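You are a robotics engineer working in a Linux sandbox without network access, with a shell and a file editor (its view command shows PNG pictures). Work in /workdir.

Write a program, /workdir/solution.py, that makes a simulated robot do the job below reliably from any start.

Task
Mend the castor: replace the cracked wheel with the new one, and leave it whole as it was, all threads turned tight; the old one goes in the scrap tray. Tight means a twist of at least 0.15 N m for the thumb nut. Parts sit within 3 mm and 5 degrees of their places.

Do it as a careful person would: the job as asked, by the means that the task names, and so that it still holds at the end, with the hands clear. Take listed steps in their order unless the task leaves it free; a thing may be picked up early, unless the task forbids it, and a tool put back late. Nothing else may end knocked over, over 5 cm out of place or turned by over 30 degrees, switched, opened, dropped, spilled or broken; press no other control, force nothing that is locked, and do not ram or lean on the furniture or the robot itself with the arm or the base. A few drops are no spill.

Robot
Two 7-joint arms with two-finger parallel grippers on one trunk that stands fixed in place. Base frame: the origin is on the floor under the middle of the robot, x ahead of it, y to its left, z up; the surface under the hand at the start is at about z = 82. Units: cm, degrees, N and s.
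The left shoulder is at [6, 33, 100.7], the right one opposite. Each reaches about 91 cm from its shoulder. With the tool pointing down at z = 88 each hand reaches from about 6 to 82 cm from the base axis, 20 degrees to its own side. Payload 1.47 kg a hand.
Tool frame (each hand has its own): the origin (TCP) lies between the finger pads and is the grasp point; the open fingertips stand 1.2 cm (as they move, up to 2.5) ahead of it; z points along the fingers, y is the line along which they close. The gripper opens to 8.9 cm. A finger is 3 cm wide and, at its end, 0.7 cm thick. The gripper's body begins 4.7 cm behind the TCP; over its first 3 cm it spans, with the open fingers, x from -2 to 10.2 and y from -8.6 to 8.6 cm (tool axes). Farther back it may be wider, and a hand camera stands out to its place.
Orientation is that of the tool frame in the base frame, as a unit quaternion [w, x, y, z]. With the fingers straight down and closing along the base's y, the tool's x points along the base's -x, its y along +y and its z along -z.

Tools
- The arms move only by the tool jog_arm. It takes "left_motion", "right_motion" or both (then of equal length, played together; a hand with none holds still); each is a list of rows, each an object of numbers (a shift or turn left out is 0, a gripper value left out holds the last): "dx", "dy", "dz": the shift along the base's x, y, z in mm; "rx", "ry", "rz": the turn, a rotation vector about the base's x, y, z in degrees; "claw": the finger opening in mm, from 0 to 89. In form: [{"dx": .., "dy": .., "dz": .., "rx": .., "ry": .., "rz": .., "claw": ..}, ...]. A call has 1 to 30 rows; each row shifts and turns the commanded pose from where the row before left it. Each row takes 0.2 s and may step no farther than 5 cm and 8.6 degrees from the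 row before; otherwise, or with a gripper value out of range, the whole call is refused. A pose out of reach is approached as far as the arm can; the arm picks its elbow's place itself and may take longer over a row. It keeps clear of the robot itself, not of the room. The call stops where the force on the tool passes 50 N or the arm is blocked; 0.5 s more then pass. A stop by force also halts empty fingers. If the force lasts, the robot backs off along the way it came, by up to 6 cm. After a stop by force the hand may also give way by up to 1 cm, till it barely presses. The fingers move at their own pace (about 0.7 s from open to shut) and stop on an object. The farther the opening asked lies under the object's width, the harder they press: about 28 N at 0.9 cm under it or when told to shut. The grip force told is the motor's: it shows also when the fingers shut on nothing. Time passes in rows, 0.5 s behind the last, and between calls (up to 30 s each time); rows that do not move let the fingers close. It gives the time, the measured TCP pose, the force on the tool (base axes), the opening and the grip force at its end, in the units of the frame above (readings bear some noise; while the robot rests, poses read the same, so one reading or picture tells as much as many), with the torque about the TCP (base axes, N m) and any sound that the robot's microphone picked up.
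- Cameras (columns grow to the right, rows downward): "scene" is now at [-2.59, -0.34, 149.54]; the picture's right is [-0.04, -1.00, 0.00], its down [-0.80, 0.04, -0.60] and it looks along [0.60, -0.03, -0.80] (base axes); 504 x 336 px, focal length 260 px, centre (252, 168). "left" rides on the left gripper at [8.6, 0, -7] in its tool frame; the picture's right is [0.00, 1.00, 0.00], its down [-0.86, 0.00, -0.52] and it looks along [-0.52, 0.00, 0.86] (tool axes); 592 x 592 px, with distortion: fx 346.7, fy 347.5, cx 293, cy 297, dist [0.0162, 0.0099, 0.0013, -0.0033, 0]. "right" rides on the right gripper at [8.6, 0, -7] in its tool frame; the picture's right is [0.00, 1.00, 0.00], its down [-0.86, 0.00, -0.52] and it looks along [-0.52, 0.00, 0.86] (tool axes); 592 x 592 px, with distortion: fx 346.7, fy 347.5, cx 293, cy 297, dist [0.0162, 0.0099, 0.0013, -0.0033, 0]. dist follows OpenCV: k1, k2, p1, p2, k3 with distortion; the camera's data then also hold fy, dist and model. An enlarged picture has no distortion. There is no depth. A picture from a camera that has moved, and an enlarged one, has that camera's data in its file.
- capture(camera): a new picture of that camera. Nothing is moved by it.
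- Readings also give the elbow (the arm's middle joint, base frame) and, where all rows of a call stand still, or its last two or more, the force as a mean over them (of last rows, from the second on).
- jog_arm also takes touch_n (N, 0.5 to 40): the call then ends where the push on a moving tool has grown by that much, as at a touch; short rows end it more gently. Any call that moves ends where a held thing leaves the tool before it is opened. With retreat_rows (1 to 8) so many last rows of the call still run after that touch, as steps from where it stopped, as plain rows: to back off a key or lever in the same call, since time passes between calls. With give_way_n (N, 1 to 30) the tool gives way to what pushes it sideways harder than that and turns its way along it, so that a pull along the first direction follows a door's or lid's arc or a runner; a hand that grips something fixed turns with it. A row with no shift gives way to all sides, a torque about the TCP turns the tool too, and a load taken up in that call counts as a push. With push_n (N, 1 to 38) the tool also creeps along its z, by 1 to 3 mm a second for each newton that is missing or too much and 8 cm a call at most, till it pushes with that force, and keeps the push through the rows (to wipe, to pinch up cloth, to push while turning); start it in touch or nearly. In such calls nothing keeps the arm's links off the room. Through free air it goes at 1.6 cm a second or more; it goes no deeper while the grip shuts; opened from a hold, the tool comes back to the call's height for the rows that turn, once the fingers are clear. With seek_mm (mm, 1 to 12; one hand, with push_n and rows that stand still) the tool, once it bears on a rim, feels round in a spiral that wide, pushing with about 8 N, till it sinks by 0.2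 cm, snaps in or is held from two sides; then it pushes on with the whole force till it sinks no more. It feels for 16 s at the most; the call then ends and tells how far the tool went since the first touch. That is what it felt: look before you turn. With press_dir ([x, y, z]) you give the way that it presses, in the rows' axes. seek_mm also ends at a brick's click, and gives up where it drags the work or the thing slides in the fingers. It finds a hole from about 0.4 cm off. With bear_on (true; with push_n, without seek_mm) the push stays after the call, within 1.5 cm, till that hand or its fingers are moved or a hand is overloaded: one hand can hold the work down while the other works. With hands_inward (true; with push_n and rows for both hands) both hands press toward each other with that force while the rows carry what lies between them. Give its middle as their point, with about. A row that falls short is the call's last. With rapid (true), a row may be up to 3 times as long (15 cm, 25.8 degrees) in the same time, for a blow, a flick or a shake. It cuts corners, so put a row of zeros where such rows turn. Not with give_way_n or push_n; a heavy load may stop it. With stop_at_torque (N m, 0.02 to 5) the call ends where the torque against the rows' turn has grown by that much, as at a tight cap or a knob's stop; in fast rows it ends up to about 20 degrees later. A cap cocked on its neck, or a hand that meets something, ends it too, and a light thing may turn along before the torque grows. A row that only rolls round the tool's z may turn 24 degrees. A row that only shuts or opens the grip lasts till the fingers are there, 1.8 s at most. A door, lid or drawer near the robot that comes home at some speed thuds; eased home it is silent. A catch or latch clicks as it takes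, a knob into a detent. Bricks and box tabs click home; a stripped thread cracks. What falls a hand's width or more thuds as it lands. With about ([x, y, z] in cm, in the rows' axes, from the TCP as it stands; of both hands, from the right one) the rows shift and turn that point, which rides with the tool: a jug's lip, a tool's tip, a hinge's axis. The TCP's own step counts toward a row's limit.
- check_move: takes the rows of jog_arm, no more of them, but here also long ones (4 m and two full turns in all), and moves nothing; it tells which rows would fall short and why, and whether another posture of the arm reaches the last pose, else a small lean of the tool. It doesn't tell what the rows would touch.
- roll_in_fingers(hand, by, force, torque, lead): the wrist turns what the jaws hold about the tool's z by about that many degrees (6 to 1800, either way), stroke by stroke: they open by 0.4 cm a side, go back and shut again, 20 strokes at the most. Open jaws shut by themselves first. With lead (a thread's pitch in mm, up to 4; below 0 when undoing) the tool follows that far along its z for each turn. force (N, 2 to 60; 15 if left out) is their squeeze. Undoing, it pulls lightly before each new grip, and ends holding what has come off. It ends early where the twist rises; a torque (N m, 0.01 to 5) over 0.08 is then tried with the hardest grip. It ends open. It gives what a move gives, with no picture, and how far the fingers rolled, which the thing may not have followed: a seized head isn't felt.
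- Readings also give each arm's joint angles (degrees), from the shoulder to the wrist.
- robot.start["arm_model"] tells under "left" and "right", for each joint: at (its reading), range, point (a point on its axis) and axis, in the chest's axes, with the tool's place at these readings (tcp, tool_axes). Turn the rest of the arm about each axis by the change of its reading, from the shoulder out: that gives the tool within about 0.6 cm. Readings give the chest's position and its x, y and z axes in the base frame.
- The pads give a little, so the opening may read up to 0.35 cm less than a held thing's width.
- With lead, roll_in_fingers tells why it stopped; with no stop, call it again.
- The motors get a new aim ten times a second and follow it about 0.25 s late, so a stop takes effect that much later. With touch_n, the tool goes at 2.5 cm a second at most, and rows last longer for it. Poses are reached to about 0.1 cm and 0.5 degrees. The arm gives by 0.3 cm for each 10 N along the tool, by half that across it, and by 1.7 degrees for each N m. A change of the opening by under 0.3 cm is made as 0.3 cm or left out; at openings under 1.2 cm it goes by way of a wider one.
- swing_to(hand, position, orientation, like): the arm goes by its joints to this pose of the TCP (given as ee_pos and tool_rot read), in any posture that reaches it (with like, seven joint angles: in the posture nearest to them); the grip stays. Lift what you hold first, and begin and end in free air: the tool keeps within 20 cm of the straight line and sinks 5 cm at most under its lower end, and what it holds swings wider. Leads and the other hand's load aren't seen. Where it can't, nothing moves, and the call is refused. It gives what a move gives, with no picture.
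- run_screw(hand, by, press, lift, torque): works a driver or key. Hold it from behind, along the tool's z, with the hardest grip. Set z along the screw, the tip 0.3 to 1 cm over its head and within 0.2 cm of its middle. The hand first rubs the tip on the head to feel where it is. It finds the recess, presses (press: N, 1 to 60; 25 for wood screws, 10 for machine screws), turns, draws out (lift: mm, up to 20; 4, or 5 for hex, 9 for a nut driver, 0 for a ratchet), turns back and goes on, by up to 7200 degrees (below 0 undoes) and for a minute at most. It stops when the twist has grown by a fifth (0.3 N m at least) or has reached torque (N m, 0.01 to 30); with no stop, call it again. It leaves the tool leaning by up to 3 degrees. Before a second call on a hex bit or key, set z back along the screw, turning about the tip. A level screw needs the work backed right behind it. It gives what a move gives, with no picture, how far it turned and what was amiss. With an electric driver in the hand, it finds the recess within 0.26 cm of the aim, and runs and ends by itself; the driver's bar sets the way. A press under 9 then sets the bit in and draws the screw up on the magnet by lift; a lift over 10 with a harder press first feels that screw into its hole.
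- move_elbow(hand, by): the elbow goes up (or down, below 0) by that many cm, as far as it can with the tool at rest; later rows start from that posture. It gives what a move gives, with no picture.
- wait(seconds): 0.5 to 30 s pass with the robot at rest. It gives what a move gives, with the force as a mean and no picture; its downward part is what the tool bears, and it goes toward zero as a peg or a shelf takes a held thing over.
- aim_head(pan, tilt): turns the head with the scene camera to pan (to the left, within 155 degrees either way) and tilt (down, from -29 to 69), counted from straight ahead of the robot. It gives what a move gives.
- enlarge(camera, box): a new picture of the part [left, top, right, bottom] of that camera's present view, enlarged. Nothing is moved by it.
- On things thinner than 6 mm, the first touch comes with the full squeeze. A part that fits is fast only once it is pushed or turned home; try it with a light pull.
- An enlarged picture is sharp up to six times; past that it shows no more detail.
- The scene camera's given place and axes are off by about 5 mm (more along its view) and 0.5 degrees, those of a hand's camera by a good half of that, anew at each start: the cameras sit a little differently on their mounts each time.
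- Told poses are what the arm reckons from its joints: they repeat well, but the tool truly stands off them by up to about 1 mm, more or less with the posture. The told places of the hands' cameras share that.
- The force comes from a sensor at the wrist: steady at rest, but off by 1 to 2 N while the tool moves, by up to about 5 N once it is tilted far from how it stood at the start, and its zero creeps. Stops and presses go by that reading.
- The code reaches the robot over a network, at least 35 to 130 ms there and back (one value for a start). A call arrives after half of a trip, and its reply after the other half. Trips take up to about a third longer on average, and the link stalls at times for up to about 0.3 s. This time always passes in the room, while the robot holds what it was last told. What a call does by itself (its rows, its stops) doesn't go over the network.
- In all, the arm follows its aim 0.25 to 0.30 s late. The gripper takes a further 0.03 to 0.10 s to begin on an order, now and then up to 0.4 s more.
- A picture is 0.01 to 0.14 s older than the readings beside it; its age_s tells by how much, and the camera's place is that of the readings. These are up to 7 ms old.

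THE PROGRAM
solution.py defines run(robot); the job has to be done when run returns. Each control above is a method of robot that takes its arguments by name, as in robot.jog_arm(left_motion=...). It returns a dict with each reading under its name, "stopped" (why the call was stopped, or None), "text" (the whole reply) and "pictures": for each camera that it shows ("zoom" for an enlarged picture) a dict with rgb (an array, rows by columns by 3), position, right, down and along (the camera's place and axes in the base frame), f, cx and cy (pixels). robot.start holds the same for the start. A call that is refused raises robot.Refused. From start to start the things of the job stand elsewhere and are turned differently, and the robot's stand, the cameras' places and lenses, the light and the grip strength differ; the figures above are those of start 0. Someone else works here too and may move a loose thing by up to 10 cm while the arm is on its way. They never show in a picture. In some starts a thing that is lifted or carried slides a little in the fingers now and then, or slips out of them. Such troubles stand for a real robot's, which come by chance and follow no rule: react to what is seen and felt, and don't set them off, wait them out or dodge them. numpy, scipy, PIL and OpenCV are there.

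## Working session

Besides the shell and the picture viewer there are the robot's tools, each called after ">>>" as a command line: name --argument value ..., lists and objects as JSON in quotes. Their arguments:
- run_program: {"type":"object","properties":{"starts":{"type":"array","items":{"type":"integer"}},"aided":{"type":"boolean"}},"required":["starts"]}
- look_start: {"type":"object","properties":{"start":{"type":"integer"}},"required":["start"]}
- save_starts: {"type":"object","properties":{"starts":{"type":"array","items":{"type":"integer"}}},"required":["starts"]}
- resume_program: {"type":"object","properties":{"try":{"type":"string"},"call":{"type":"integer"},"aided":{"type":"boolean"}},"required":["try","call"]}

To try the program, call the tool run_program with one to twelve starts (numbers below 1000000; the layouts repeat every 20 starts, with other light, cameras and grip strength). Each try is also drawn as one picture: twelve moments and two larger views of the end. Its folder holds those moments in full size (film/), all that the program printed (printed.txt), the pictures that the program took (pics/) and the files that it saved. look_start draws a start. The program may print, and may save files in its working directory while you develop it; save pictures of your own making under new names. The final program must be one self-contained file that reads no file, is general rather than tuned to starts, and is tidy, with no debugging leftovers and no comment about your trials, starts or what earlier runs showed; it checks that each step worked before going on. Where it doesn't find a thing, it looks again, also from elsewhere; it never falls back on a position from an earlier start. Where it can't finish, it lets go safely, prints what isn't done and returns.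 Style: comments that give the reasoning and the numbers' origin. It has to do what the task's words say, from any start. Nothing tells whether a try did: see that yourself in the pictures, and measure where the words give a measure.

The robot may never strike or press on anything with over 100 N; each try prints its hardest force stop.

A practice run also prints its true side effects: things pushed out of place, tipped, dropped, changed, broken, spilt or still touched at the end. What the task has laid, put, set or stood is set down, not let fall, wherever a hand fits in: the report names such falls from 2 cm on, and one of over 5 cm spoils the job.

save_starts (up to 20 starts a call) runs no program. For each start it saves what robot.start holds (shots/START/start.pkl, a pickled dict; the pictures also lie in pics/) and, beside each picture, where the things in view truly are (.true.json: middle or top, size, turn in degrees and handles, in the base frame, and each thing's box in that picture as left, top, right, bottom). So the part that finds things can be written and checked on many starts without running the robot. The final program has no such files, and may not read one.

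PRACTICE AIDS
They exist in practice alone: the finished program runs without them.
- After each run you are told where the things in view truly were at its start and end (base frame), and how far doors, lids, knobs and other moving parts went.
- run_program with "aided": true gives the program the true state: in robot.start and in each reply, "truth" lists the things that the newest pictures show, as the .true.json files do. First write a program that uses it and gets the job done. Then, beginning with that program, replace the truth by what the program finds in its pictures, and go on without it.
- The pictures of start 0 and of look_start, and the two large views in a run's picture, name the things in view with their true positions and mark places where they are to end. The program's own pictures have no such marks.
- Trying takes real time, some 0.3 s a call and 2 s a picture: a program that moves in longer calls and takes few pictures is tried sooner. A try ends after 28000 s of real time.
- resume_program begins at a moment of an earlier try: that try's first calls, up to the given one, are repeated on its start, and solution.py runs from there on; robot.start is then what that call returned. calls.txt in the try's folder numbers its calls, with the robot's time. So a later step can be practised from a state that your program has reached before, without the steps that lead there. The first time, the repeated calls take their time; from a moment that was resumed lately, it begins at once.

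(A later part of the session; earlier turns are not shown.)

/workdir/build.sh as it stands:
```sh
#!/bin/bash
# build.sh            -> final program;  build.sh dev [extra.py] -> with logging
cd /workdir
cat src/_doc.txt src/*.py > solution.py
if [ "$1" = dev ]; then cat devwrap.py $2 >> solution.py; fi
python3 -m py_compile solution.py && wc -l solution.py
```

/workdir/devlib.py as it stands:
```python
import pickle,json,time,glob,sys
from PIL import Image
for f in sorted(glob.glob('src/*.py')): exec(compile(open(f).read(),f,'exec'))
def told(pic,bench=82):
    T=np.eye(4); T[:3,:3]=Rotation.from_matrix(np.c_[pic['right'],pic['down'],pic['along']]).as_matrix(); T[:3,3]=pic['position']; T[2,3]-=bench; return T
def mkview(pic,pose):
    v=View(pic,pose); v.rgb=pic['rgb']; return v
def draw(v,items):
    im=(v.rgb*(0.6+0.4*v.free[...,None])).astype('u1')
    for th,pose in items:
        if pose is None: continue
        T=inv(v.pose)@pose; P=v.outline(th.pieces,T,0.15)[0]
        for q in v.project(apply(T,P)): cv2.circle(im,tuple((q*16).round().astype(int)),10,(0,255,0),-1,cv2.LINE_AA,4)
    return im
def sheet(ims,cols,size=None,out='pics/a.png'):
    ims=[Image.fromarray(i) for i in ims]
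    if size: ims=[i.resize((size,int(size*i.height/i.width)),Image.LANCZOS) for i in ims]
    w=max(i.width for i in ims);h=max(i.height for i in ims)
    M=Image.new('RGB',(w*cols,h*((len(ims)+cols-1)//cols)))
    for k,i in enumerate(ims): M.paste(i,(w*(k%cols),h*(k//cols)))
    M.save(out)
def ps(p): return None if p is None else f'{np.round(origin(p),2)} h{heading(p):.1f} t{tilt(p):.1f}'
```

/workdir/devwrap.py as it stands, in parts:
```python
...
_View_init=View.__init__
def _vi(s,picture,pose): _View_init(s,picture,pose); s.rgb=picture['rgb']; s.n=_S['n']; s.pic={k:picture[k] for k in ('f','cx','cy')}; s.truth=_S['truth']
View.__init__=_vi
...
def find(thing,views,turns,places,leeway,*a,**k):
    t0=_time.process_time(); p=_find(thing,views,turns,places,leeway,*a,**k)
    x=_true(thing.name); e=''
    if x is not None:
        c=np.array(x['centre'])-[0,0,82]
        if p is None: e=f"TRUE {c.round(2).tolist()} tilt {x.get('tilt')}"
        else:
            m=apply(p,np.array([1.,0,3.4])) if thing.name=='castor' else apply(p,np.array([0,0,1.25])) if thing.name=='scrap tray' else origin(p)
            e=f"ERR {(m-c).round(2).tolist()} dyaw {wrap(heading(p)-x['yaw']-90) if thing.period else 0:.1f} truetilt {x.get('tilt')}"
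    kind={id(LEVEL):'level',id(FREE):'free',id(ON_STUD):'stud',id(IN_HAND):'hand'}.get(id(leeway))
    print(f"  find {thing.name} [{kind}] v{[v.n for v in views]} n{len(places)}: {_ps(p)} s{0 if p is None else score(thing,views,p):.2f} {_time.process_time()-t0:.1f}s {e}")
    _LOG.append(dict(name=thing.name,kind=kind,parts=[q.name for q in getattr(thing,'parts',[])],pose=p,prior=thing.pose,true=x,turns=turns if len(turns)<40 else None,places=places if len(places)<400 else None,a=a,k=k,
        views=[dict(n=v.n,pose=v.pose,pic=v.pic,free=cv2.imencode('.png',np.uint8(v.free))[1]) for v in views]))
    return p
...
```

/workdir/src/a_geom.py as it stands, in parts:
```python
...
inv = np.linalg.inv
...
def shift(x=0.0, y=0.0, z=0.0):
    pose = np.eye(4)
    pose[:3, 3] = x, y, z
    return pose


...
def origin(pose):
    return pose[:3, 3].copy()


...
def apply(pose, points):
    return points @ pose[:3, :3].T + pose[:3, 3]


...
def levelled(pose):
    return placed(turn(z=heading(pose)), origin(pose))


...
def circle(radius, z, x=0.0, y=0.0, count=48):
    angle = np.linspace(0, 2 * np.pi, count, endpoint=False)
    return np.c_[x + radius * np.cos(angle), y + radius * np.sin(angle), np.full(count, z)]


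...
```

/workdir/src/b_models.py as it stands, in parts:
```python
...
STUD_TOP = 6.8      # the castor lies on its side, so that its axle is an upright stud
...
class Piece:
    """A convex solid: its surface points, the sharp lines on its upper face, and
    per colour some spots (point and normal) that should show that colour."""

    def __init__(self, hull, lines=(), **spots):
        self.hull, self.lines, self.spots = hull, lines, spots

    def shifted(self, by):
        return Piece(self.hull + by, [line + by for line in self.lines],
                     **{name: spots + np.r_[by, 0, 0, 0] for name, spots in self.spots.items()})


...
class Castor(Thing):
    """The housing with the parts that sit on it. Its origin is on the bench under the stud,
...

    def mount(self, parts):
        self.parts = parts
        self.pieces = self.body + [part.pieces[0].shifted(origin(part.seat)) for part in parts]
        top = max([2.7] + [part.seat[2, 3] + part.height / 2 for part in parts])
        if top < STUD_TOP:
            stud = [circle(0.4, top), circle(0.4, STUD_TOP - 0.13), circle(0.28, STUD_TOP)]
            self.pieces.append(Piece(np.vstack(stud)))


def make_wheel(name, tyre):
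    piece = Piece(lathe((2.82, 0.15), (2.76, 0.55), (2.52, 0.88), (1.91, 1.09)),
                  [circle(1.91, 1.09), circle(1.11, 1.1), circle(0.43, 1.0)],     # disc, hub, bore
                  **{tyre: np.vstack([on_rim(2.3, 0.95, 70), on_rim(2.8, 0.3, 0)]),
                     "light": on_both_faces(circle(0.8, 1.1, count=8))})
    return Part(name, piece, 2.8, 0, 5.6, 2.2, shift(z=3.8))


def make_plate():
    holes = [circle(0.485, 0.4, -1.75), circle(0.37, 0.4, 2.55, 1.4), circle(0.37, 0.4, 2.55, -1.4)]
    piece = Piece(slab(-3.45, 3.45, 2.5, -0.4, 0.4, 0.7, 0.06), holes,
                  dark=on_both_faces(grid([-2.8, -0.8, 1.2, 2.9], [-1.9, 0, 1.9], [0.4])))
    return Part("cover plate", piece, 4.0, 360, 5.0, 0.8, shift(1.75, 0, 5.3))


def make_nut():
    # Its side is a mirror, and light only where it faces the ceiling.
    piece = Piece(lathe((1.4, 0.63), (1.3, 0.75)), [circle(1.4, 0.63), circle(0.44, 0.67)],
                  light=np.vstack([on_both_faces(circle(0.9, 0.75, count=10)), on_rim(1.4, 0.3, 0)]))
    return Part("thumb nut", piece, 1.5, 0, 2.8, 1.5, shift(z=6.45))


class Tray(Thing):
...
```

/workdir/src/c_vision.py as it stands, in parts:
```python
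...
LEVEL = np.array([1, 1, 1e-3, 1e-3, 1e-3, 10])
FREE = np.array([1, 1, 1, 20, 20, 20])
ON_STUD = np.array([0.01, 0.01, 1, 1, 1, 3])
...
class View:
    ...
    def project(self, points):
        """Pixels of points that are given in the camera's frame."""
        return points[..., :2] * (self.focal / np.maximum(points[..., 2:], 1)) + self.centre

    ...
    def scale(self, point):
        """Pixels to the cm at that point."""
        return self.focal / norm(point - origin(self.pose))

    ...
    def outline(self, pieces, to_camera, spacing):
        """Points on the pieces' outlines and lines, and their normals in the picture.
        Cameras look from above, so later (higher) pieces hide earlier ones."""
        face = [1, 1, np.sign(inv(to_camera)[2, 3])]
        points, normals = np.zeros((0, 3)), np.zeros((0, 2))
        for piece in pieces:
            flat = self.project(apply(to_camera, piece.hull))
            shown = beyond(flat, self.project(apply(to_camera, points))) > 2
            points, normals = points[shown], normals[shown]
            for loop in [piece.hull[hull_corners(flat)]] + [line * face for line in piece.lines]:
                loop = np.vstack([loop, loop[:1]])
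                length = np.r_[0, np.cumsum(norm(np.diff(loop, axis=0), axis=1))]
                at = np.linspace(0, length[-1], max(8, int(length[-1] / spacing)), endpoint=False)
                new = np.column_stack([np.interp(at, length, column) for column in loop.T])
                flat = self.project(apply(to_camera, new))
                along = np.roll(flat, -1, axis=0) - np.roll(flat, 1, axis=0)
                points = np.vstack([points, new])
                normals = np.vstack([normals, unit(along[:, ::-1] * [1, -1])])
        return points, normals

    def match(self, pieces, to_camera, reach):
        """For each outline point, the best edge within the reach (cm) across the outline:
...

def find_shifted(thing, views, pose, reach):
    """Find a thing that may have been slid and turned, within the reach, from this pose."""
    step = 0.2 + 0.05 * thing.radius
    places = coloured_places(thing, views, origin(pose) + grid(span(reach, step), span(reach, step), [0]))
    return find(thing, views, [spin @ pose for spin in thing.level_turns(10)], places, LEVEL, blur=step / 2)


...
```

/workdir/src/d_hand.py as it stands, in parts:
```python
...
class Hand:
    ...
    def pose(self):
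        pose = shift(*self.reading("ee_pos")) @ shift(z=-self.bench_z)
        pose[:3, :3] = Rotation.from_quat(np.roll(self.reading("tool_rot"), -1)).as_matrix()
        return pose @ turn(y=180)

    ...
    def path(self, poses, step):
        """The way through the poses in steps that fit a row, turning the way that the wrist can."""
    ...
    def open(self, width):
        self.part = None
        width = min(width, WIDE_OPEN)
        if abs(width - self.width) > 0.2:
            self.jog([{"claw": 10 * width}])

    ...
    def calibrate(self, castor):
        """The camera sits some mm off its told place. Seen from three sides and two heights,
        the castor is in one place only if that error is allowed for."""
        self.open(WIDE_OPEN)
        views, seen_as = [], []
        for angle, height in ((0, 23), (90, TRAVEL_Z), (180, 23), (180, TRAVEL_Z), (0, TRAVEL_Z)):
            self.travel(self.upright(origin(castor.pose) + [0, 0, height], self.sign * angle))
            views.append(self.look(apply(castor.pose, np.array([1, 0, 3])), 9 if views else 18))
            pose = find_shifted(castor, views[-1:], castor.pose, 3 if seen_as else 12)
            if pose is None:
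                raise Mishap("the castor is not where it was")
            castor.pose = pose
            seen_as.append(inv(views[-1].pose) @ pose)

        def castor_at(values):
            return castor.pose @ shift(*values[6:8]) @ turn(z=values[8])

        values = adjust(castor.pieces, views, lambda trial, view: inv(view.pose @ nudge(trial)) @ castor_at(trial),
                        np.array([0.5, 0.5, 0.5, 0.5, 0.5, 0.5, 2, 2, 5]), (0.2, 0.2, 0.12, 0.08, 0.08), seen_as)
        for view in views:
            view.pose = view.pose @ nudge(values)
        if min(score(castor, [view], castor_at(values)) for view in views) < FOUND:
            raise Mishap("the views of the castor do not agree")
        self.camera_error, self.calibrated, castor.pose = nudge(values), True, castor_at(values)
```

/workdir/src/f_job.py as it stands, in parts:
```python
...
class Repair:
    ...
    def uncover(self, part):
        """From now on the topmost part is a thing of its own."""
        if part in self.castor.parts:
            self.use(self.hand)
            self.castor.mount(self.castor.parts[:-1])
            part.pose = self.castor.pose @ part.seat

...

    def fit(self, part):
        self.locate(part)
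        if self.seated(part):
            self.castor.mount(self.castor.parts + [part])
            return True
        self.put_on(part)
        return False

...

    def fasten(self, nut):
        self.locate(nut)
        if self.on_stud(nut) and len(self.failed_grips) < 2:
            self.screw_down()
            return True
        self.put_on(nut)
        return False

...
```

```bash
cd /workdir && head -8 runs/014_start0/calls.txt | cut -c1-200; cat >> devlib.py <<'E'
import os
def things():
    old,new,plate,nut=make_wheel('cracked wheel','beige'),make_wheel('new wheel','orange'),make_plate(),make_nut()
    return {t.name:t for t in (old,new,plate,nut,Tray(),Castor([old,plate,nut]))}
def rundir(r): return glob.glob(f'runs/{int(r):03d}_*')[0]
def load(r):
    d=rundir(r); L=pickle.load(open(d+'/finds.pkl','rb'))
    files=sorted(glob.glob(d+'/pics/*zoom.png'),key=lambda f:int(os.path.basename(f).split('_')[0]))
    ns=sorted({v['n'] for e in L for v in e['views']})
    if len(ns)!=len(files): print('warning',len(ns),len(files))
    for e in L:
        for v in e['views']: v['file']=files[v['i']] if 'i' in v else files[ns.index(v['n'])]
    return L
def entry(e):
    T=things(); th=T[e['name']]
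    if e['name']=='castor': th.mount([T[n] for n in e['parts']])
    th.pose=e['prior']; vs=[]
    for v in e['views']:
        w=mkview(dict(v['pic'],rgb=np.array(Image.open(v['file']).convert('RGB'))),v['pose']); w.free=np.float32(cv2.imdecode(v['free'],0)); vs.append(w)
    return th,vs
def drawfit(v,th,pose):
    im=(v.rgb*(0.6+0.4*v.free[...,None])).astype('u1')
    if pose is None: return im
    T=inv(v.pose)@pose; P,N,off,clear,inview=v.match(th.pieces,T,0.12)
    for q,n,o,c,i in zip(v.project(apply(T,P)),N,off,clear,inview):
        ok=abs(o)<max(1.5,0.08*v.scale(origin(pose)))
        col=(90,90,255) if i<.5 else (255,255,0) if c<.5 else (0,255,0) if ok else (255,0,0)
        cv2.circle(im,tuple((q*16).round().astype(int)),20,col,-1,cv2.LINE_AA,4)
    return im
E
cat > show.py <<'E'
exec(open('devlib.py').read())
L=load(sys.argv[1]); want=[int(a) for a in sys.argv[2:]]; ims=[]
for e in L:
    if e['views'][0]['n'] in want:
        th,vs=entry(e)
        for v in vs: ims.append(drawfit(v,th,e['pose'] if e['pose'] is not None else e['prior']))
sheet(ims,min(3,len(ims)) if len(ims)!=4 else 2,None if len(ims)<=6 else 500)
E
sed -i "s/s.n=_S\['n'\];/s.n=_S['n']; s.i=_S['pics']-1;/; s/dict(n=v.n,/dict(n=v.n,i=v.i,/" devwrap.py
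python3 show.py 14 32 36 40 44
```

```text
1 2.6 s jog_arm
2 5.2 s jog_arm
3 6.2 s aim_head
4 6.3 s enlarge
5 12.6 s aim_head
6 12.6 s enlarge
7 14.5 s aim_head
8 14.6 s enlarge
warning 32 34
```

View /workdir/pics/a.png

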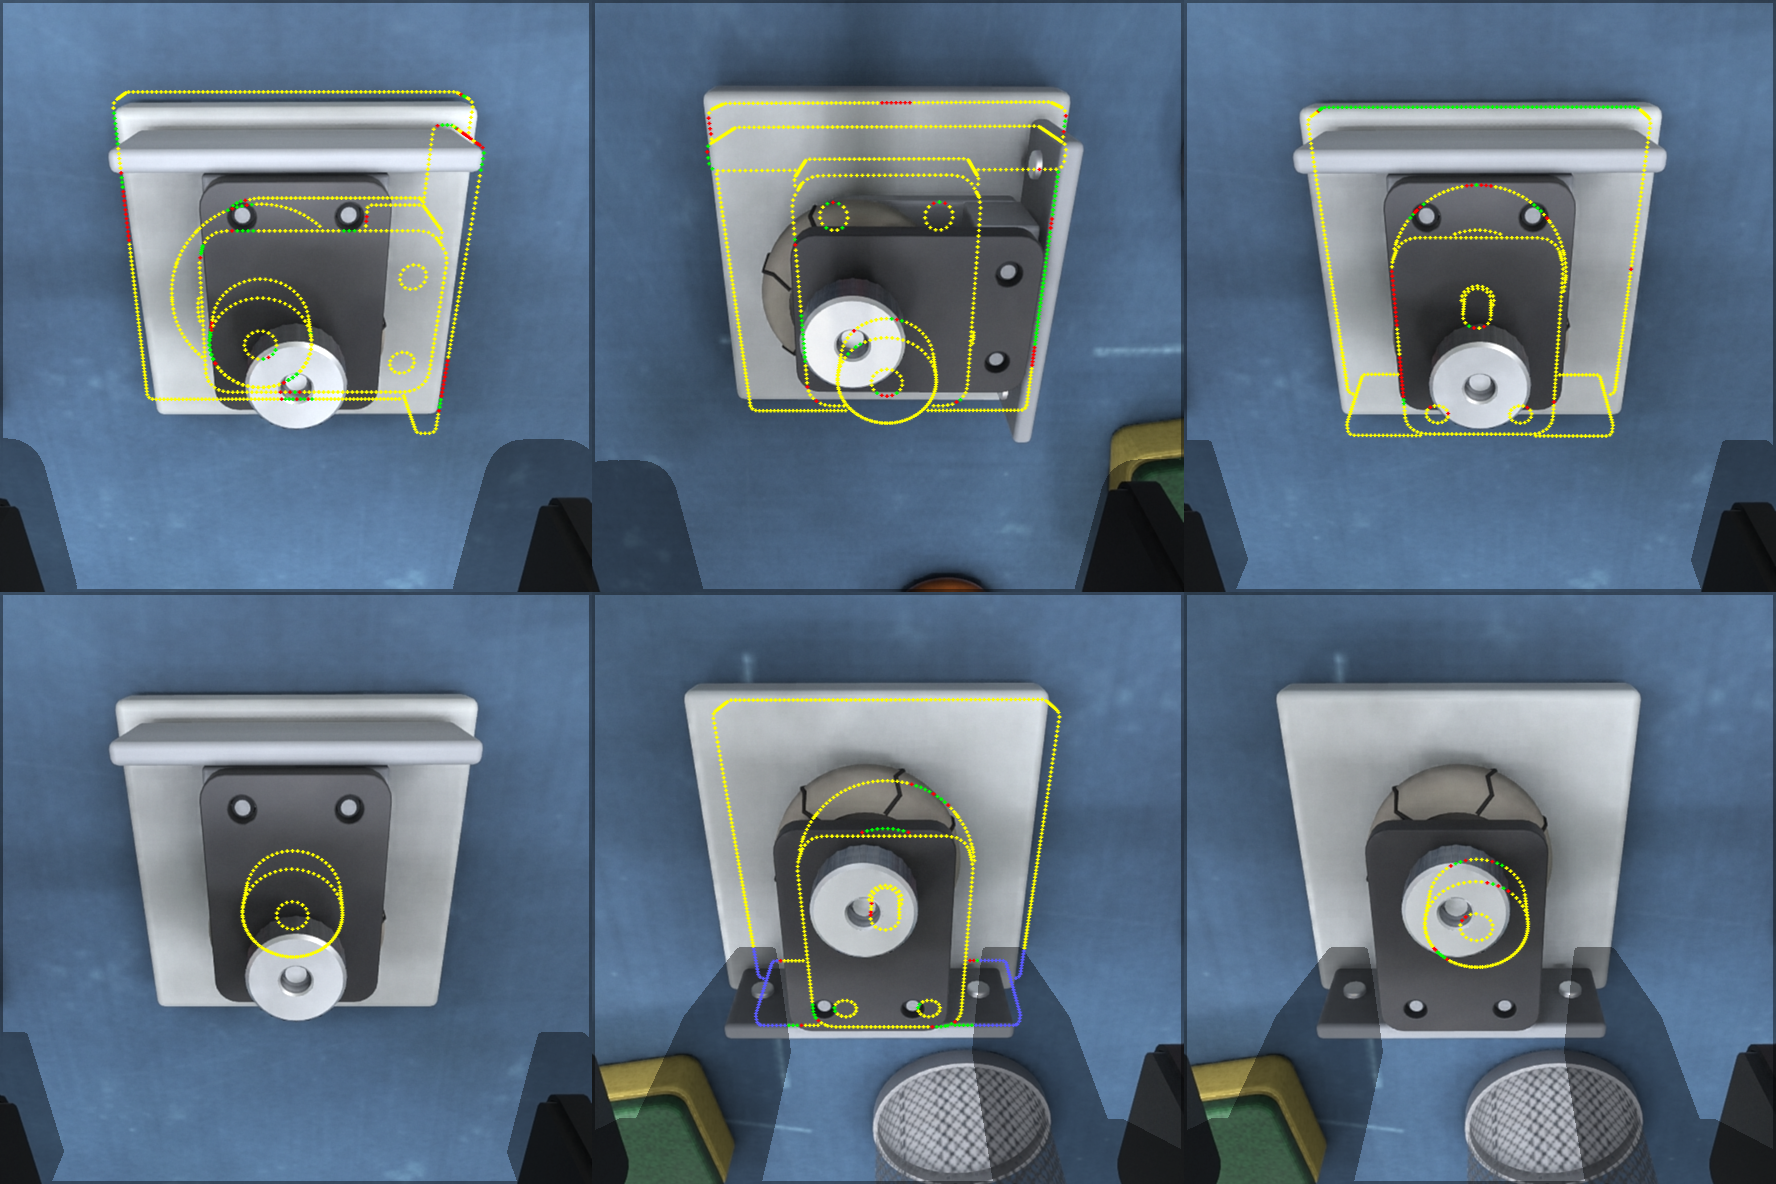

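```bash
cd /workdir && cat > ed.py <<'E'
def sub(f,a,b):
    import glob
    f=glob.glob(f'/workdir/src/{f}_*.py')[0] if len(f)==1 else f
    s=open(f).read(); assert s.count(a)==1,(f,a,s.count(a)); open(f,'w').write(s.replace(a,b))
def between(f,a,b,new):
    import glob
    f=glob.glob(f'/workdir/src/{f}_*.py')[0] if len(f)==1 else f
    s=open(f).read(); assert s.count(a)==1,(f,a,s.count(a)); i=s.index(a); j=s.index(b,i+1) if b else len(s); open(f,'w').write(s[:i]+new+s[j:])
E
python3 - <<'E'
from ed import *
between('b','    def mount(self, parts):','def make_wheel','''    def mount(self, parts, perhaps=None):
        """Note which parts are seated, and which may or may not be on the stud above them."""
        self.parts = parts
        self.pieces = self.body + [part.pieces[0].shifted(origin(part.seat)) for part in parts]
        if perhaps:
            hull = apply(perhaps.seat, perhaps.pieces[0].hull)
            self.pieces.append(Piece(np.vstack([hull, hull + [0, 0, 0.9]]), certain=False))

    def solids(self):
        return [piece.hull for piece in self.pieces if piece.certain] + [circle(0.4, STUD_TOP)]


''')
sub('b','''    per colour some spots (point and normal) that should show that colour."""

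    def __init__(self, hull, lines=(), **spots):
        self.hull, self.lines, self.spots = hull, lines, spots
''','''    per colour some spots (point and normal) that should show that colour.
    One that is not certain to be there is not looked for, but hides what is behind it."""

    def __init__(self, hull, lines=(), certain=True, **spots):
        self.hull, self.lines, self.certain, self.spots = hull, lines, certain, spots
''')
sub('c','''            for loop in [piece.hull[hull''','''            if not piece.certain:
                continue
            for loop in [piece.hull[hull''')
sub('c','def find_shifted(thing, views, pose, reach):','def find_shifted(thing, views, pose, reach, leeway=LEVEL):')
sub('c','places, LEVEL, blur=step / 2)','places, leeway, blur=step / 2)')
sub('c','FREE = np','ABOUT_LEVEL = np.array([1, 1, 1, 0.5, 0.5, 10])      # for a camera that is not calibrated\nFREE = np')
sub('d','3 if seen_as else 12)','3 if seen_as else 12, ABOUT_LEVEL)')
sub('d','''            castor.pose = pose
            seen_as''','''            castor.pose = shift(z=-pose[2, 3]) @ levelled(pose)
            seen_as''')
sub('f','self.castor.mount(self.castor.parts[:-1])','self.castor.mount(self.castor.parts[:-1], perhaps=part)')
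sub('f','''    def fit(self, part):
''','''    def fit(self, part):
        self.castor.mount(self.castor.parts, perhaps=part)
''')
sub('f','''    def fasten(self, nut):
''','''    def fasten(self, nut):
        self.castor.mount(self.castor.parts, perhaps=nut)
''')
E
./build.sh dev
```

```text
1305 solution.py
```

>>> run_program --starts '[0]' --aided true

```text
start 0: the program ran to its end; ended at 3830 s after 1479 calls; force stops 0; side effects: none; picture: runs/015_start0/film.png
truly, at the start (base frame, cm): wheel middle [52.7, -17.7, 83.1], turned -7.0 degrees; black cover plate middle [49.7, 2.0, 87.3], turned -90.0 degrees; thumb nut middle [48.0, 2.0, 88.5], turned -90.0 degrees; cracked wheel middle [48.0, 2.0, 85.8], turned -90.0 degrees; scrap top [48.0, 20.0, 82.4], turned -90.0 degrees; scrap tray middle [48.0, 20.0, 83.2], turned -90.0 degrees; castor housing middle [49.0, 2.0, 85.4], turned -90.0 degrees; pen pot middle [63.0, 6.0, 86.9], turned 90.0 degrees; sponge middle [63.0, -10.0, 83.6]; silver binder clip arm middle [63.9, -22.3, 83.4], turned to -0.0 degrees (shut 0.0, open 30.0); black binder clip arm middle [62.1, -29.7, 83.4], turned to -0.0 degrees (shut 0.0, open 30.0); silver binder clip middle [64.0, -23.1, 82.7], turned -170.0 degrees; black binder clip middle [61.3, -30.0, 82.7], turned 110.0 degrees; sharpener crank middle [73.0, 27.6, 93.2], turned to 0.0 degrees (shut 0.0, open 360.0)
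truly, at the end (base frame, cm): wheel middle [52.7, -17.7, 83.1], turned -7.0 degrees; black cover plate middle [36.5, 10.5, 82.4], turned -89.0 degrees; thumb nut middle [37.8, 2.0, 82.7], turned 148.0 degrees; cracked wheel middle [47.8, 1.9, 85.8], turned -89.0 degrees; scrap top [48.0, 20.0, 82.4], turned -90.0 degrees; scrap tray middle [48.0, 20.0, 83.2], turned -90.0 degrees
truly, parts that move: silver binder clip arm turns from 0 (shut) to 30 (open) degrees: -0 at the start, -0 to -0 on the way, -0 at the end; black binder clip arm turns from 0 (shut) to 30 (open) degrees: -0 at the start, -0 to -0 on the way, -0 at the end; sharpener crank turns from 0 (shut) to 360 (open) degrees: 0 at the start, 0 to 0 on the way, 0 at the end; shavings box slides from 0 (shut) to 40 (open) mm: 0 at the start, 0 to 0 on the way, 0 at the end
 jog_ l n16  [27.8, 42.04, 102.08] h119.7 t0.6 j7 -21.5 w8.88 g0.1 F[-1.0, -0.2, 0.5]  
  #1454 t3770 jog_ l n16  [27.83, 41.98, 101.92] h0.3 t0.2 j7 -123.7 w8.88 g0.1 F[-0.9, -0.2, 0.2]  
  find cracked wheel [free] v[1451, 1453, 1455] n5879: None s0.00 0.8s TRUE [47.8, 1.9, 3.8] tilt 0
> look_round ['cracked wheel']
  #1456 t3772 jog_ l n4  [25.95, 41.05, 112.07] h-0.1 t0.4 j7 -121.5 w8.88 g0.0 F[-0.2, -0.1, -0.2]  
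  #1457 t3779 jog_ r n30  [64.1, -38.33, 102.97] h141.9 t0.3 j7 56.3 w8.88 g0.0 F[-1.0, 0.8, 0.0]  
  #1458 t3780 jog_ r n3  [67.92, -38.09, 101.99] h119.7 t0.3 j7 75.3 w8.88 g0.1 F[-0.5, 1.3, 0.2]  
  #1460 t3784 jog_ r n17  [67.9, -38.02, 102.06] h-119.7 t0.0 j7 -40.7 w8.88 g0.0 F[-0.4, 1.0, 0.0]  
  #1462 t3788 jog_ r n16  [67.92, -37.99, 102.06] h0.1 t0.3 j7 -157.6 w8.88 g0.1 F[-0.7, 0.9, 0.3]  
  find cracked wheel [free] v[1459, 1461, 1463] n1811: None s0.00 0.4s TRUE [47.8, 1.9, 3.8] tilt 0
> look_round ['cracked wheel']
  #1464 t3792 jog_ r n15  [26.05, -41.03, 111.92] h-0.1 t0.3 j7 -137.3 w8.88 g0.0 F[-0.5, 1.0, 0.2]  
  #1465 t3799 jog_ l n30  [64.08, 41.94, 102.71] h-141.7 t0.3 j7 49.8 w8.88 g0.0 F[-0.8, 0.2, -0.3]  
  #1466 t3800 jog_ l n3  [67.91, 42.05, 101.74] h-119.6 t0.4 j7 69.4 w8.88 g0.1 F[-0.8, -0.6, 0.4]  
  #1468 t3804 jog_ l n17  [67.89, 41.98, 102.05] h119.7 t0.1 j7 -46.4 w8.88 g0.1 F[-0.6, -0.5, 0.6]  
  #1470 t3808 jog_ l n16  [67.81, 42.01, 102.12] h0.2 t0.3 j7 -162.4 w8.88 g0.1 F[-0.9, -0.2, 0.1]  
  find cracked wheel [free] v[1467, 1469, 1471] n3899: None s0.00 0.6s TRUE [47.8, 1.9, 3.8] tilt 0
> look_round ['cracked wheel']
  #1472 t3812 jog_ l n15  [26.03, 40.98, 112.02] h-0.0 t0.1 j7 -142.0 w8.88 g0.2 F[-0.9, -0.2, 0.1]  
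  #1473 t3819 jog_ r n30  [46.51, -57.0, 102.68] h134.5 t0.5 j7 19.3 w8.88 g0.1 F[-0.8, 1.3, 0.3]  
  #1474 t3820 jog_ r n2  [47.9, -57.99, 101.99] h119.7 t0.4 j7 24.7 w8.88 g0.1 F[-0.8, 1.2, 0.3]  
  #1476 t3824 jog_ r n17  [47.84, -57.98, 101.99] h-120.1 t0.3 j7 -93.9 w8.88 g0.0 F[-0.7, 1.0, 0.1]  
  #1478 t3828 jog_ r n17  [47.77, -57.85, 101.98] h-35.9 t0.8 j7 -175.1 w8.88 g0.1 F[-0.6, 1.0, 0.3]  
Trying again: the right hand fell short (out of reach).
> let_go []
Stopped: too many attempts went wrong. Not done: put the cracked wheel in the scrap tray; fit the new wheel; put the cover plate back; screw the thumb nut on tight.
> let_go []
  #1479 t3830 jog_ r n10  [25.97, -41.04, 111.94] h-0.2 t0.3 j7 -154.5 w8.88 g0.2 F[-0.6, 1.0, -0.3]  
END robot time 3830.3 calls 1479 pics 556 cpu 187
```

```bash
cd /workdir; grep -v "jog_" runs/015_start0/printed.txt | head -120 | cut -c1-170; grep -c "Trying" runs/015_start0/printed.txt; grep -B1 "Trying" runs/015_start0/printed.txt | cut -c1-150
```

```text
> survey []
  find castor [level] v[4] n5818: [47.64, 2.3, -0.0] h0.7 t0.0 s0.90 4.5s 
  find scrap tray [level] v[4] n812: [47.66, 20.28, -0.0] h2.0 t0.0 s0.80 0.1s ERR [-0.34, 0.28, 0.05] dyaw 2.0 truetilt 0
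  find new wheel [level] v[4] n249: [52.47, -17.32, 1.09] h0.7 t0.0 s0.72 0.0s ERR [-0.23, 0.38, -0.01] dyaw 0.0 truetilt 0
  find castor [None] v[16] n732: [47.8, 1.83, 0.32] h0.2 t0.3 s0.80 0.8s ERR [-0.22, -0.18, 0.33] dyaw 0.2 truetilt 0
  find castor [None] v[18] n121: [47.78, 2.18, 0.44] h0.2 t0.2 s0.60 0.4s ERR [-0.21, 0.2, 0.44] dyaw 0.2 truetilt 0
  find castor [None] v[20] n121: [48.4, 2.37, 0.36] h0.2 t0.2 s0.78 0.4s ERR [0.41, 0.38, 0.35] dyaw 0.2 truetilt 0
  find castor [None] v[22] n121: None s0.00 0.4s TRUE [49.0, 2.0, 3.4] tilt 0
Trying again: the castor is not where it was.
> let_go []
  find castor [None] v[30] n746: [47.83, 1.8, 0.25] h0.2 t0.5 s0.84 0.8s ERR [-0.2, -0.21, 0.26] dyaw 0.2 truetilt 0
  find castor [None] v[32] n121: [47.79, 2.18, 0.38] h0.3 t0.1 s0.59 0.4s ERR [-0.21, 0.18, 0.38] dyaw 0.3 truetilt 0
  find castor [None] v[34] n121: [48.38, 2.36, 0.28] h0.2 t0.2 s0.77 0.4s ERR [0.38, 0.37, 0.28] dyaw 0.2 truetilt 0
  find castor [None] v[36] n121: None s0.00 0.3s TRUE [49.0, 2.0, 3.4] tilt 0
Trying again: the castor is not where it was.
> let_go []
  find castor [None] v[44] n750: [47.82, 1.8, 0.3] h0.2 t0.5 s0.82 0.8s ERR [-0.21, -0.21, 0.31] dyaw 0.2 truetilt 0
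  find castor [None] v[46] n121: [47.82, 2.17, 0.4] h0.2 t0.2 s0.59 0.4s ERR [-0.18, 0.19, 0.4] dyaw 0.2 truetilt 0
  find castor [None] v[48] n121: [48.34, 2.37, 0.33] h0.2 t0.2 s0.79 0.4s ERR [0.36, 0.38, 0.33] dyaw 0.2 truetilt 0
  find castor [None] v[50] n121: [47.74, 2.36, 0.3] h0.2 t0.4 s0.53 0.4s ERR [-0.29, 0.37, 0.31] dyaw 0.2 truetilt 0
  find castor [None] v[52] n121: [47.82, 1.77, 0.33] h0.1 t0.3 s0.91 0.3s ERR [-0.19, -0.24, 0.33] dyaw 0.1 truetilt 0
  CAL right bench 81.98 [0.34 0.14 0.45] [ 0.19 -0.09 -0.06] [48.1, 2.07, 0.0] h0.1 t0.0 ([49.0, 2.0, 85.4], -90.0)
> locate ['thumb nut']
  find castor [level] v[54] n25: [48.07, 2.07, -0.0] h0.1 t0.0 s0.88 0.3s ERR [0.07, 0.07, -0.0] dyaw 0.1 truetilt 0
  find thumb nut [stud] v[54] n13: [48.07, 2.06, 6.47] h0.2 t0.2 s0.97 0.0s ERR [0.07, 0.06, -0.03] dyaw 0.0 truetilt 0
> pick ['thumb nut']
> unscrew []
> approach ['thumb nut']
  find castor [level] v[58] n25: [48.08, 2.1, -0.0] h0.1 t0.0 s0.90 0.3s ERR [0.08, 0.1, -0.0] dyaw 0.1 truetilt 0
  find thumb nut [stud] v[58] n13: [48.08, 2.09, 6.48] h0.1 t0.3 s0.98 0.0s ERR [0.08, 0.09, -0.02] dyaw 0.0 truetilt 0
  GRIP 0.28 [48.07, 2.06, 8.46] h0.2 t0.1 4.5 True
  #60 t200 roll r n0 {'by': -1080, 'torque': 0.6, 'lead': -1.25} [47.99, 2.01, 90.84] h9.8 t0.8 j7 -145.0 w4.2 g0.0 F[-0.3, 0.1, 0.2]  
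       {'stopped': None, 'fingers rolled': -910.0, 'strokes': 6}
> locate ['thumb nut']
  find castor [level] v[64] n25: [48.07, 2.07, -0.0] h0.2 t0.0 s0.89 0.3s ERR [0.07, 0.08, -0.0] dyaw 0.2 truetilt 0
  find thumb nut [stud] v[64] n13: [48.07, 2.07, 6.8] h0.2 t0.3 s0.97 0.0s ERR [0.07, 0.07, 0.0] dyaw 0.0 truetilt 0
> approach ['thumb nut']
  find castor [level] v[68] n25: [48.07, 2.08, -0.0] h0.2 t0.0 s0.91 0.3s ERR [0.07, 0.08, -0.0] dyaw 0.2 truetilt 0
  find thumb nut [stud] v[68] n13: [48.07, 2.08, 6.79] h0.2 t0.3 s0.99 0.0s ERR [0.07, 0.08, -0.01] dyaw 0.0 truetilt 0
  GRIP 0.28 [48.07, 2.06, 8.79] h10.2 t0.2 4.5 True
  #70 t285 roll r n0 {'by': -1080, 'torque': 0.6, 'lead': -1.25} [48.11, 2.02, 91.13] h19.9 t0.8 j7 -151.3 w4.08 g0.1 F[-0.4, -0.3, 0.2]  
       {'stopped': None, 'fingers rolled': -910.0, 'strokes': 6}
> locate ['thumb nut']
  find castor [level] v[74] n25: [48.05, 2.04, -0.0] h0.4 t0.0 s0.89 0.3s ERR [0.05, 0.05, -0.0] dyaw 0.4 truetilt 0
  find thumb nut [stud] v[74] n13: [48.05, 2.04, 7.11] h0.4 t0.3 s0.99 0.0s ERR [0.05, 0.04, 0.01] dyaw 0.0 truetilt 0
> approach ['thumb nut']
  find castor [level] v[78] n25: [48.06, 2.06, -0.0] h0.4 t0.0 s0.91 0.3s ERR [0.06, 0.06, -0.0] dyaw 0.4 truetilt 0
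  find thumb nut [stud] v[78] n13: [48.06, 2.05, 7.13] h0.3 t0.4 s0.99 0.0s ERR [0.06, 0.05, 0.03] dyaw 0.0 truetilt 0
  GRIP 0.32 [48.06, 2.03, 9.1] h10.4 t0.2 4.5 True
  #80 t360 roll r n0 {'by': -1080, 'torque': 0.6, 'lead': -1.25} [48.03, 2.06, 91.49] h50.6 t0.6 j7 -175.4 w4.15 g0.1 F[-0.8, -0.4, 0.1]  
       {'stopped': None, 'fingers rolled': -760.0, 'strokes': 5}
> locate ['thumb nut']
  find castor [level] v[84] n25: [48.0, 2.05, 0.0] h0.5 t0.0 s0.88 0.3s ERR [0.1, 0.06, 0.0] dyaw 0.5 truetilt 0
  find thumb nut [stud] v[84] n12: [48.0, 2.04, 7.26] h0.6 t0.4 s0.99 0.0s ERR [0.1, 0.04, 0.06] dyaw 0.0 truetilt 0
> approach ['thumb nut']
  find castor [level] v[88] n25: [48.01, 2.02, 0.0] h0.6 t0.0 s0.90 0.3s ERR [0.11, 0.03, 0.0] dyaw 0.6 truetilt 0
  find thumb nut [stud] v[88] n12: [48.01, 2.02, 7.25] h0.6 t0.4 s0.99 0.0s ERR [0.11, 0.02, 0.05] dyaw 0.0 truetilt 0
  GRIP 0.33 [48.01, 2.03, 9.25] h10.6 t0.3 4.5 True
  #90 t438 roll r n0 {'by': -1080, 'torque': 0.6, 'lead': -1.25} [47.94, 1.95, 91.46] h50.2 t0.5 j7 -175.8 w4.2 g0.0 F[-0.5, -0.4, 0.2]  
       {'stopped': None, 'fingers rolled': -760.0, 'strokes': 5}
> locate ['thumb nut']
  find castor [level] v[94] n25: [47.99, 2.03, 0.0] h1.1 t0.0 s0.88 0.3s ERR [0.09, 0.05, 0.0] dyaw 0.1 truetilt 0
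  find thumb nut [stud] v[94] n12: [47.99, 2.02, 7.25] h1.1 t0.4 s0.99 0.0s ERR [0.09, 0.12, 0.05] dyaw 0.0 truetilt 0
Trying again: the thumb nut has not risen.
> let_go []
> locate ['thumb nut']
  find castor [level] v[96] n25: [48.01, 2.02, 0.0] h1.1 t0.0 s0.88 0.3s ERR [0.11, 0.04, 0.0] dyaw 0.1 truetilt 0
  find thumb nut [stud] v[96] n12: [48.01, 2.01, 7.26] h1.1 t0.4 s0.99 0.0s ERR [0.11, 0.11, 0.06] dyaw 0.0 truetilt 0
> pick ['thumb nut']
> unscrew []
> approach ['thumb nut']
  find castor [level] v[101] n25: [47.99, 2.02, 0.0] h1.1 t0.0 s0.84 0.3s ERR [0.09, 0.04, 0.0] dyaw 0.1 truetilt 0
  find thumb nut [stud] v[101] n12: [48.0, 2.02, 7.24] h1.2 t0.3 s0.99 0.0s ERR [0.1, 0.12, 0.04] dyaw 0.0 truetilt 0
  GRIP 0.41 [48.0, 2.01, 9.25] h71.1 t0.2 4.5 True
  #103 t535 roll r n0 {'by': -1080, 'torque': 0.6, 'lead': -1.25} [47.89, 1.89, 91.69] h21.6 t0.2 j7 -149.5 w4.25 g0.1 F[-0.5, -0.5, 0.4]  
       {'stopped': None, 'fingers rolled': -1030.0, 'strokes': 6}
> locate ['thumb nut']
  find castor [level] v[107] n25: [48.01, 2.0, 0.0] h1.4 t0.0 s0.89 0.3s ERR [0.11, 0.12, 0.0] dyaw 0.4 truetilt 0
  find thumb nut [stud] v[107] n12: [48.01, 1.99, 7.24] h1.4 t0.3 s0.99 0.0s ERR [0.11, 0.09, 0.04] dyaw 0.0 truetilt 0
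Trying again: the thumb nut has not risen.
> let_go []
> locate ['thumb nut']
  find castor [level] v[109] n25: [47.99, 2.0, 0.0] h1.4 t0.0 s0.88 0.3s ERR [0.09, 0.13, 0.0] dyaw 0.4 truetilt 0
  find thumb nut [stud] v[109] n12: [47.99, 1.99, 7.25] h1.5 t0.4 s0.99 0.0s ERR [0.09, 0.09, 0.05] dyaw 0.0 truetilt 0
> pick ['thumb nut']
> unscrew []
> approach ['thumb nut']
  find castor [level] v[113] n25: [47.98, 1.99, 0.0] h1.4 t0.0 s0.82 0.3s ERR [0.08, 0.11, 0.0] dyaw 0.4 truetilt 0
  find thumb nut [stud] v[113] n12: [47.98, 1.98, 7.23] h1.3 t0.6 s0.95 0.0s ERR [0.08, 0.08, 0.03] dyaw 0.0 truetilt 0
  GRIP 1.1 [48.66, 2.12, 9.12] h11.5 t20.0 4.5 False
  #115 t607 roll r n0 {'by': -1080, 'torque': 0.6, 'lead': -1.25} [49.2, 1.98, 92.54] h-153.7 t19.8 j7 11.1 w0.0 g22.3 F[-0.2, -0.1, 0.8] the grip shut on nothing 
       {'stopped': 'the grip shut on nothing', 'fingers rolled': -433.0, 'strokes': 4}
> locate ['thumb nut']
  find castor [level] v[119] n25: [47.87, 1.93, 0.0] h0.9 t0.0 s0.88 0.3s ERR [0.07, 0.04, 0.0] dyaw -0.1 truetilt 0
  find thumb nut [stud] v[119] n12: [47.87, 1.92, 7.17] h0.9 t0.5 s0.98 0.0s ERR [0.07, 0.02, -0.03] dyaw 0.0 truetilt 0
Trying again: the thumb nut has not risen.
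> let_go []
> locate ['thumb nut']
  find castor [level] v[121] n25: [47.87, 1.94, 0.0] h0.9 t0.0 s0.88 0.3s ERR [0.07, 0.05, 0.0] dyaw -0.1 truetilt 0
  find thumb nut [stud] v[121] n12: [47.87, 1.93, 7.18] h0.9 t0.6 s0.99 0.0s ERR [0.07, 0.03, -0.02] dyaw 0.0 truetilt 0
> pick ['thumb nut']
> unscrew []
> approach ['thumb nut']
  find castor [level] v[125] n25: [47.89, 1.95, 0.0] h0.9 t0.0 s0.86 0.3s ERR [0.09, 0.06, 0.0] dyaw -0.1 truetilt 0
  find thumb nut [stud] v[125] n12: [47.89, 1.94, 7.21] h1.0 t0.6 s0.96 0.0s ERR [0.09, 0.04, 0.01] dyaw 0.0 truetilt 0
  GRIP 0.85 [47.86, 1.92, 9.17] h-29.1 t0.4 4.5 True
  #127 t642 roll r n0 {'by': -1080, 'torque': 0.6, 'lead': -1.25} [47.86, 1.91, 91.65] h51.2 t0.3 j7 -175.5 w2.73 g28.1 F[-0.3, -0.1, -0.7] it has come off its thread and
       {'stopped': 'it has come off its thread and is still held', 'fingers rolled': -260.0, 'strokes': 2}
> grip ['thumb nut']
  held [-0.01  0.   -1.87]
> carry []
> set_down []
> locate ['thumb nut']
  find thumb nut [level] v[137] n81: [37.8, 2.11, 0.75] h30.7 t0.0 s0.99 0.1s ERR [-0.0, 0.11, 0.05] dyaw 0.0 truetilt 0
Done: take the thumb nut off.
> locate ['cover plate']
  find castor [level] v[139] n25: [47.85, 1.93, 0.0] h0.8 t0.0 s0.80 0.3s ERR [0.05, 0.05, 0.0] dyaw -0.2 truetilt 0
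  find cover plate [stud] v[139] n20: [49.59, 1.95, 5.32] h0.3 t0.2 s0.85 0.0s ERR [-0.01, 0.05, 0.02] dyaw 0.3 truetilt 0
> pick ['cover plate']
> approach ['cover plate']
16
  find castor [None] v[22] n121: None s0.00 0.4s TRUE [49.0, 2.0, 3.4] tilt 0
Trying again: the castor is not where it was.
--
  find castor [None] v[36] n121: None s0.00 0.3s TRUE [49.0, 2.0, 3.4] tilt 0
Trying again: the castor is not where it was.
--
  find thumb nut [stud] v[94] n12: [47.99, 2.02, 7.25] h1.1 t0.4 s0.99 0.0s ERR [0.09, 0.12, 0.05] dyaw 0.0 truetilt 0
Trying again: the thumb nut has not risen.
--
  find thumb nut [stud] v[107] n12: [48.01, 1.99, 7.24] h1.4 t0.3 s0.99 0.0s ERR [0.11, 0.09, 0.04] dyaw 0.0 truetilt 0
Trying again: the thumb nut has not risen.
--
  find thumb nut [stud] v[119] n12: [47.87, 1.92, 7.17] h0.9 t0.5 s0.98 0.0s ERR [0.07, 0.02, -0.03] dyaw 0.0 truetilt 0
Trying again: the thumb nut has not risen.
--
  #147 t671 jog_ r n20  [47.81, 0.54, 97.02] h0.8 t0.5 j7 -132.0 w3.55 g0.0 F[-0.4, 0.2, 0.4] stopped in row 5 (right hand): the held thing left the t
Trying again: the cover plate is not between the fingers.
--
  #335 t1152 jog_ r n17  [47.75, -57.83, 102.06] h-36.0 t0.5 j7 -175.3 w8.88 g0.1 F[-0.4, 0.1, 0.1]  
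Trying again: the right hand fell short (out of reach).
--
  #462 t1450 jog_ r n16  [47.93, -57.97, 101.97] h-36.7 t0.1 j7 -175.4 w8.88 g0.0 F[-0.2, -0.5, 0.7]  
Trying again: the right hand fell short (out of reach).
--
  #589 t1744 jog_ r n16  [47.8, -58.01, 102.1] h-37.0 t0.4 j7 -175.1 w8.88 g0.0 F[-0.4, -1.0, 0.2]  
Trying again: the right hand fell short (out of reach).
--
  #716 t2041 jog_ r n16  [47.9, -57.92, 102.1] h-36.5 t0.2 j7 -175.3 w8.88 g0.1 F[0.0, -0.4, 0.5]  
Trying again: the right hand fell short (out of reach).
--
  #843 t2338 jog_ r n16  [47.8, -58.09, 102.05] h-36.9 t0.3 j7 -175.5 w8.88 g0.1 F[0.2, -0.3, 0.9]  
Trying again: the right hand fell short (out of reach).
--
  #970 t2640 jog_ r n16  [47.86, -58.08, 102.04] h-37.0 t0.1 j7 -175.5 w8.88 g0.1 F[0.1, 0.4, 0.9]  
Trying again: the right hand fell short (out of reach).
--
  #1097 t2938 jog_ r n17  [47.85, -57.88, 101.97] h-35.7 t0.7 j7 -175.4 w8.88 g0.0 F[-0.2, 0.4, 0.6]  
Trying again: the right hand fell short (out of reach).
--
  #1224 t3233 jog_ r n16  [47.89, -57.99, 102.03] h-36.5 t0.2 j7 -175.6 w8.88 g0.0 F[-0.1, 0.6, 0.2]  
Trying again: the right hand fell short (out of reach).
--
  #1351 t3530 jog_ r n16  [47.81, -58.01, 102.0] h-37.0 t0.2 j7 -175.2 w8.88 g0.0 F[0.0, 0.8, 0.5]  
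Trying again: the right hand fell short (out of reach).
--
  #1478 t3828 jog_ r n17  [47.77, -57.85, 101.98] h-35.9 t0.8 j7 -175.1 w8.88 g0.1 F[-0.6, 1.0, 0.3]  
Trying again: the right hand fell short (out of reach).
```

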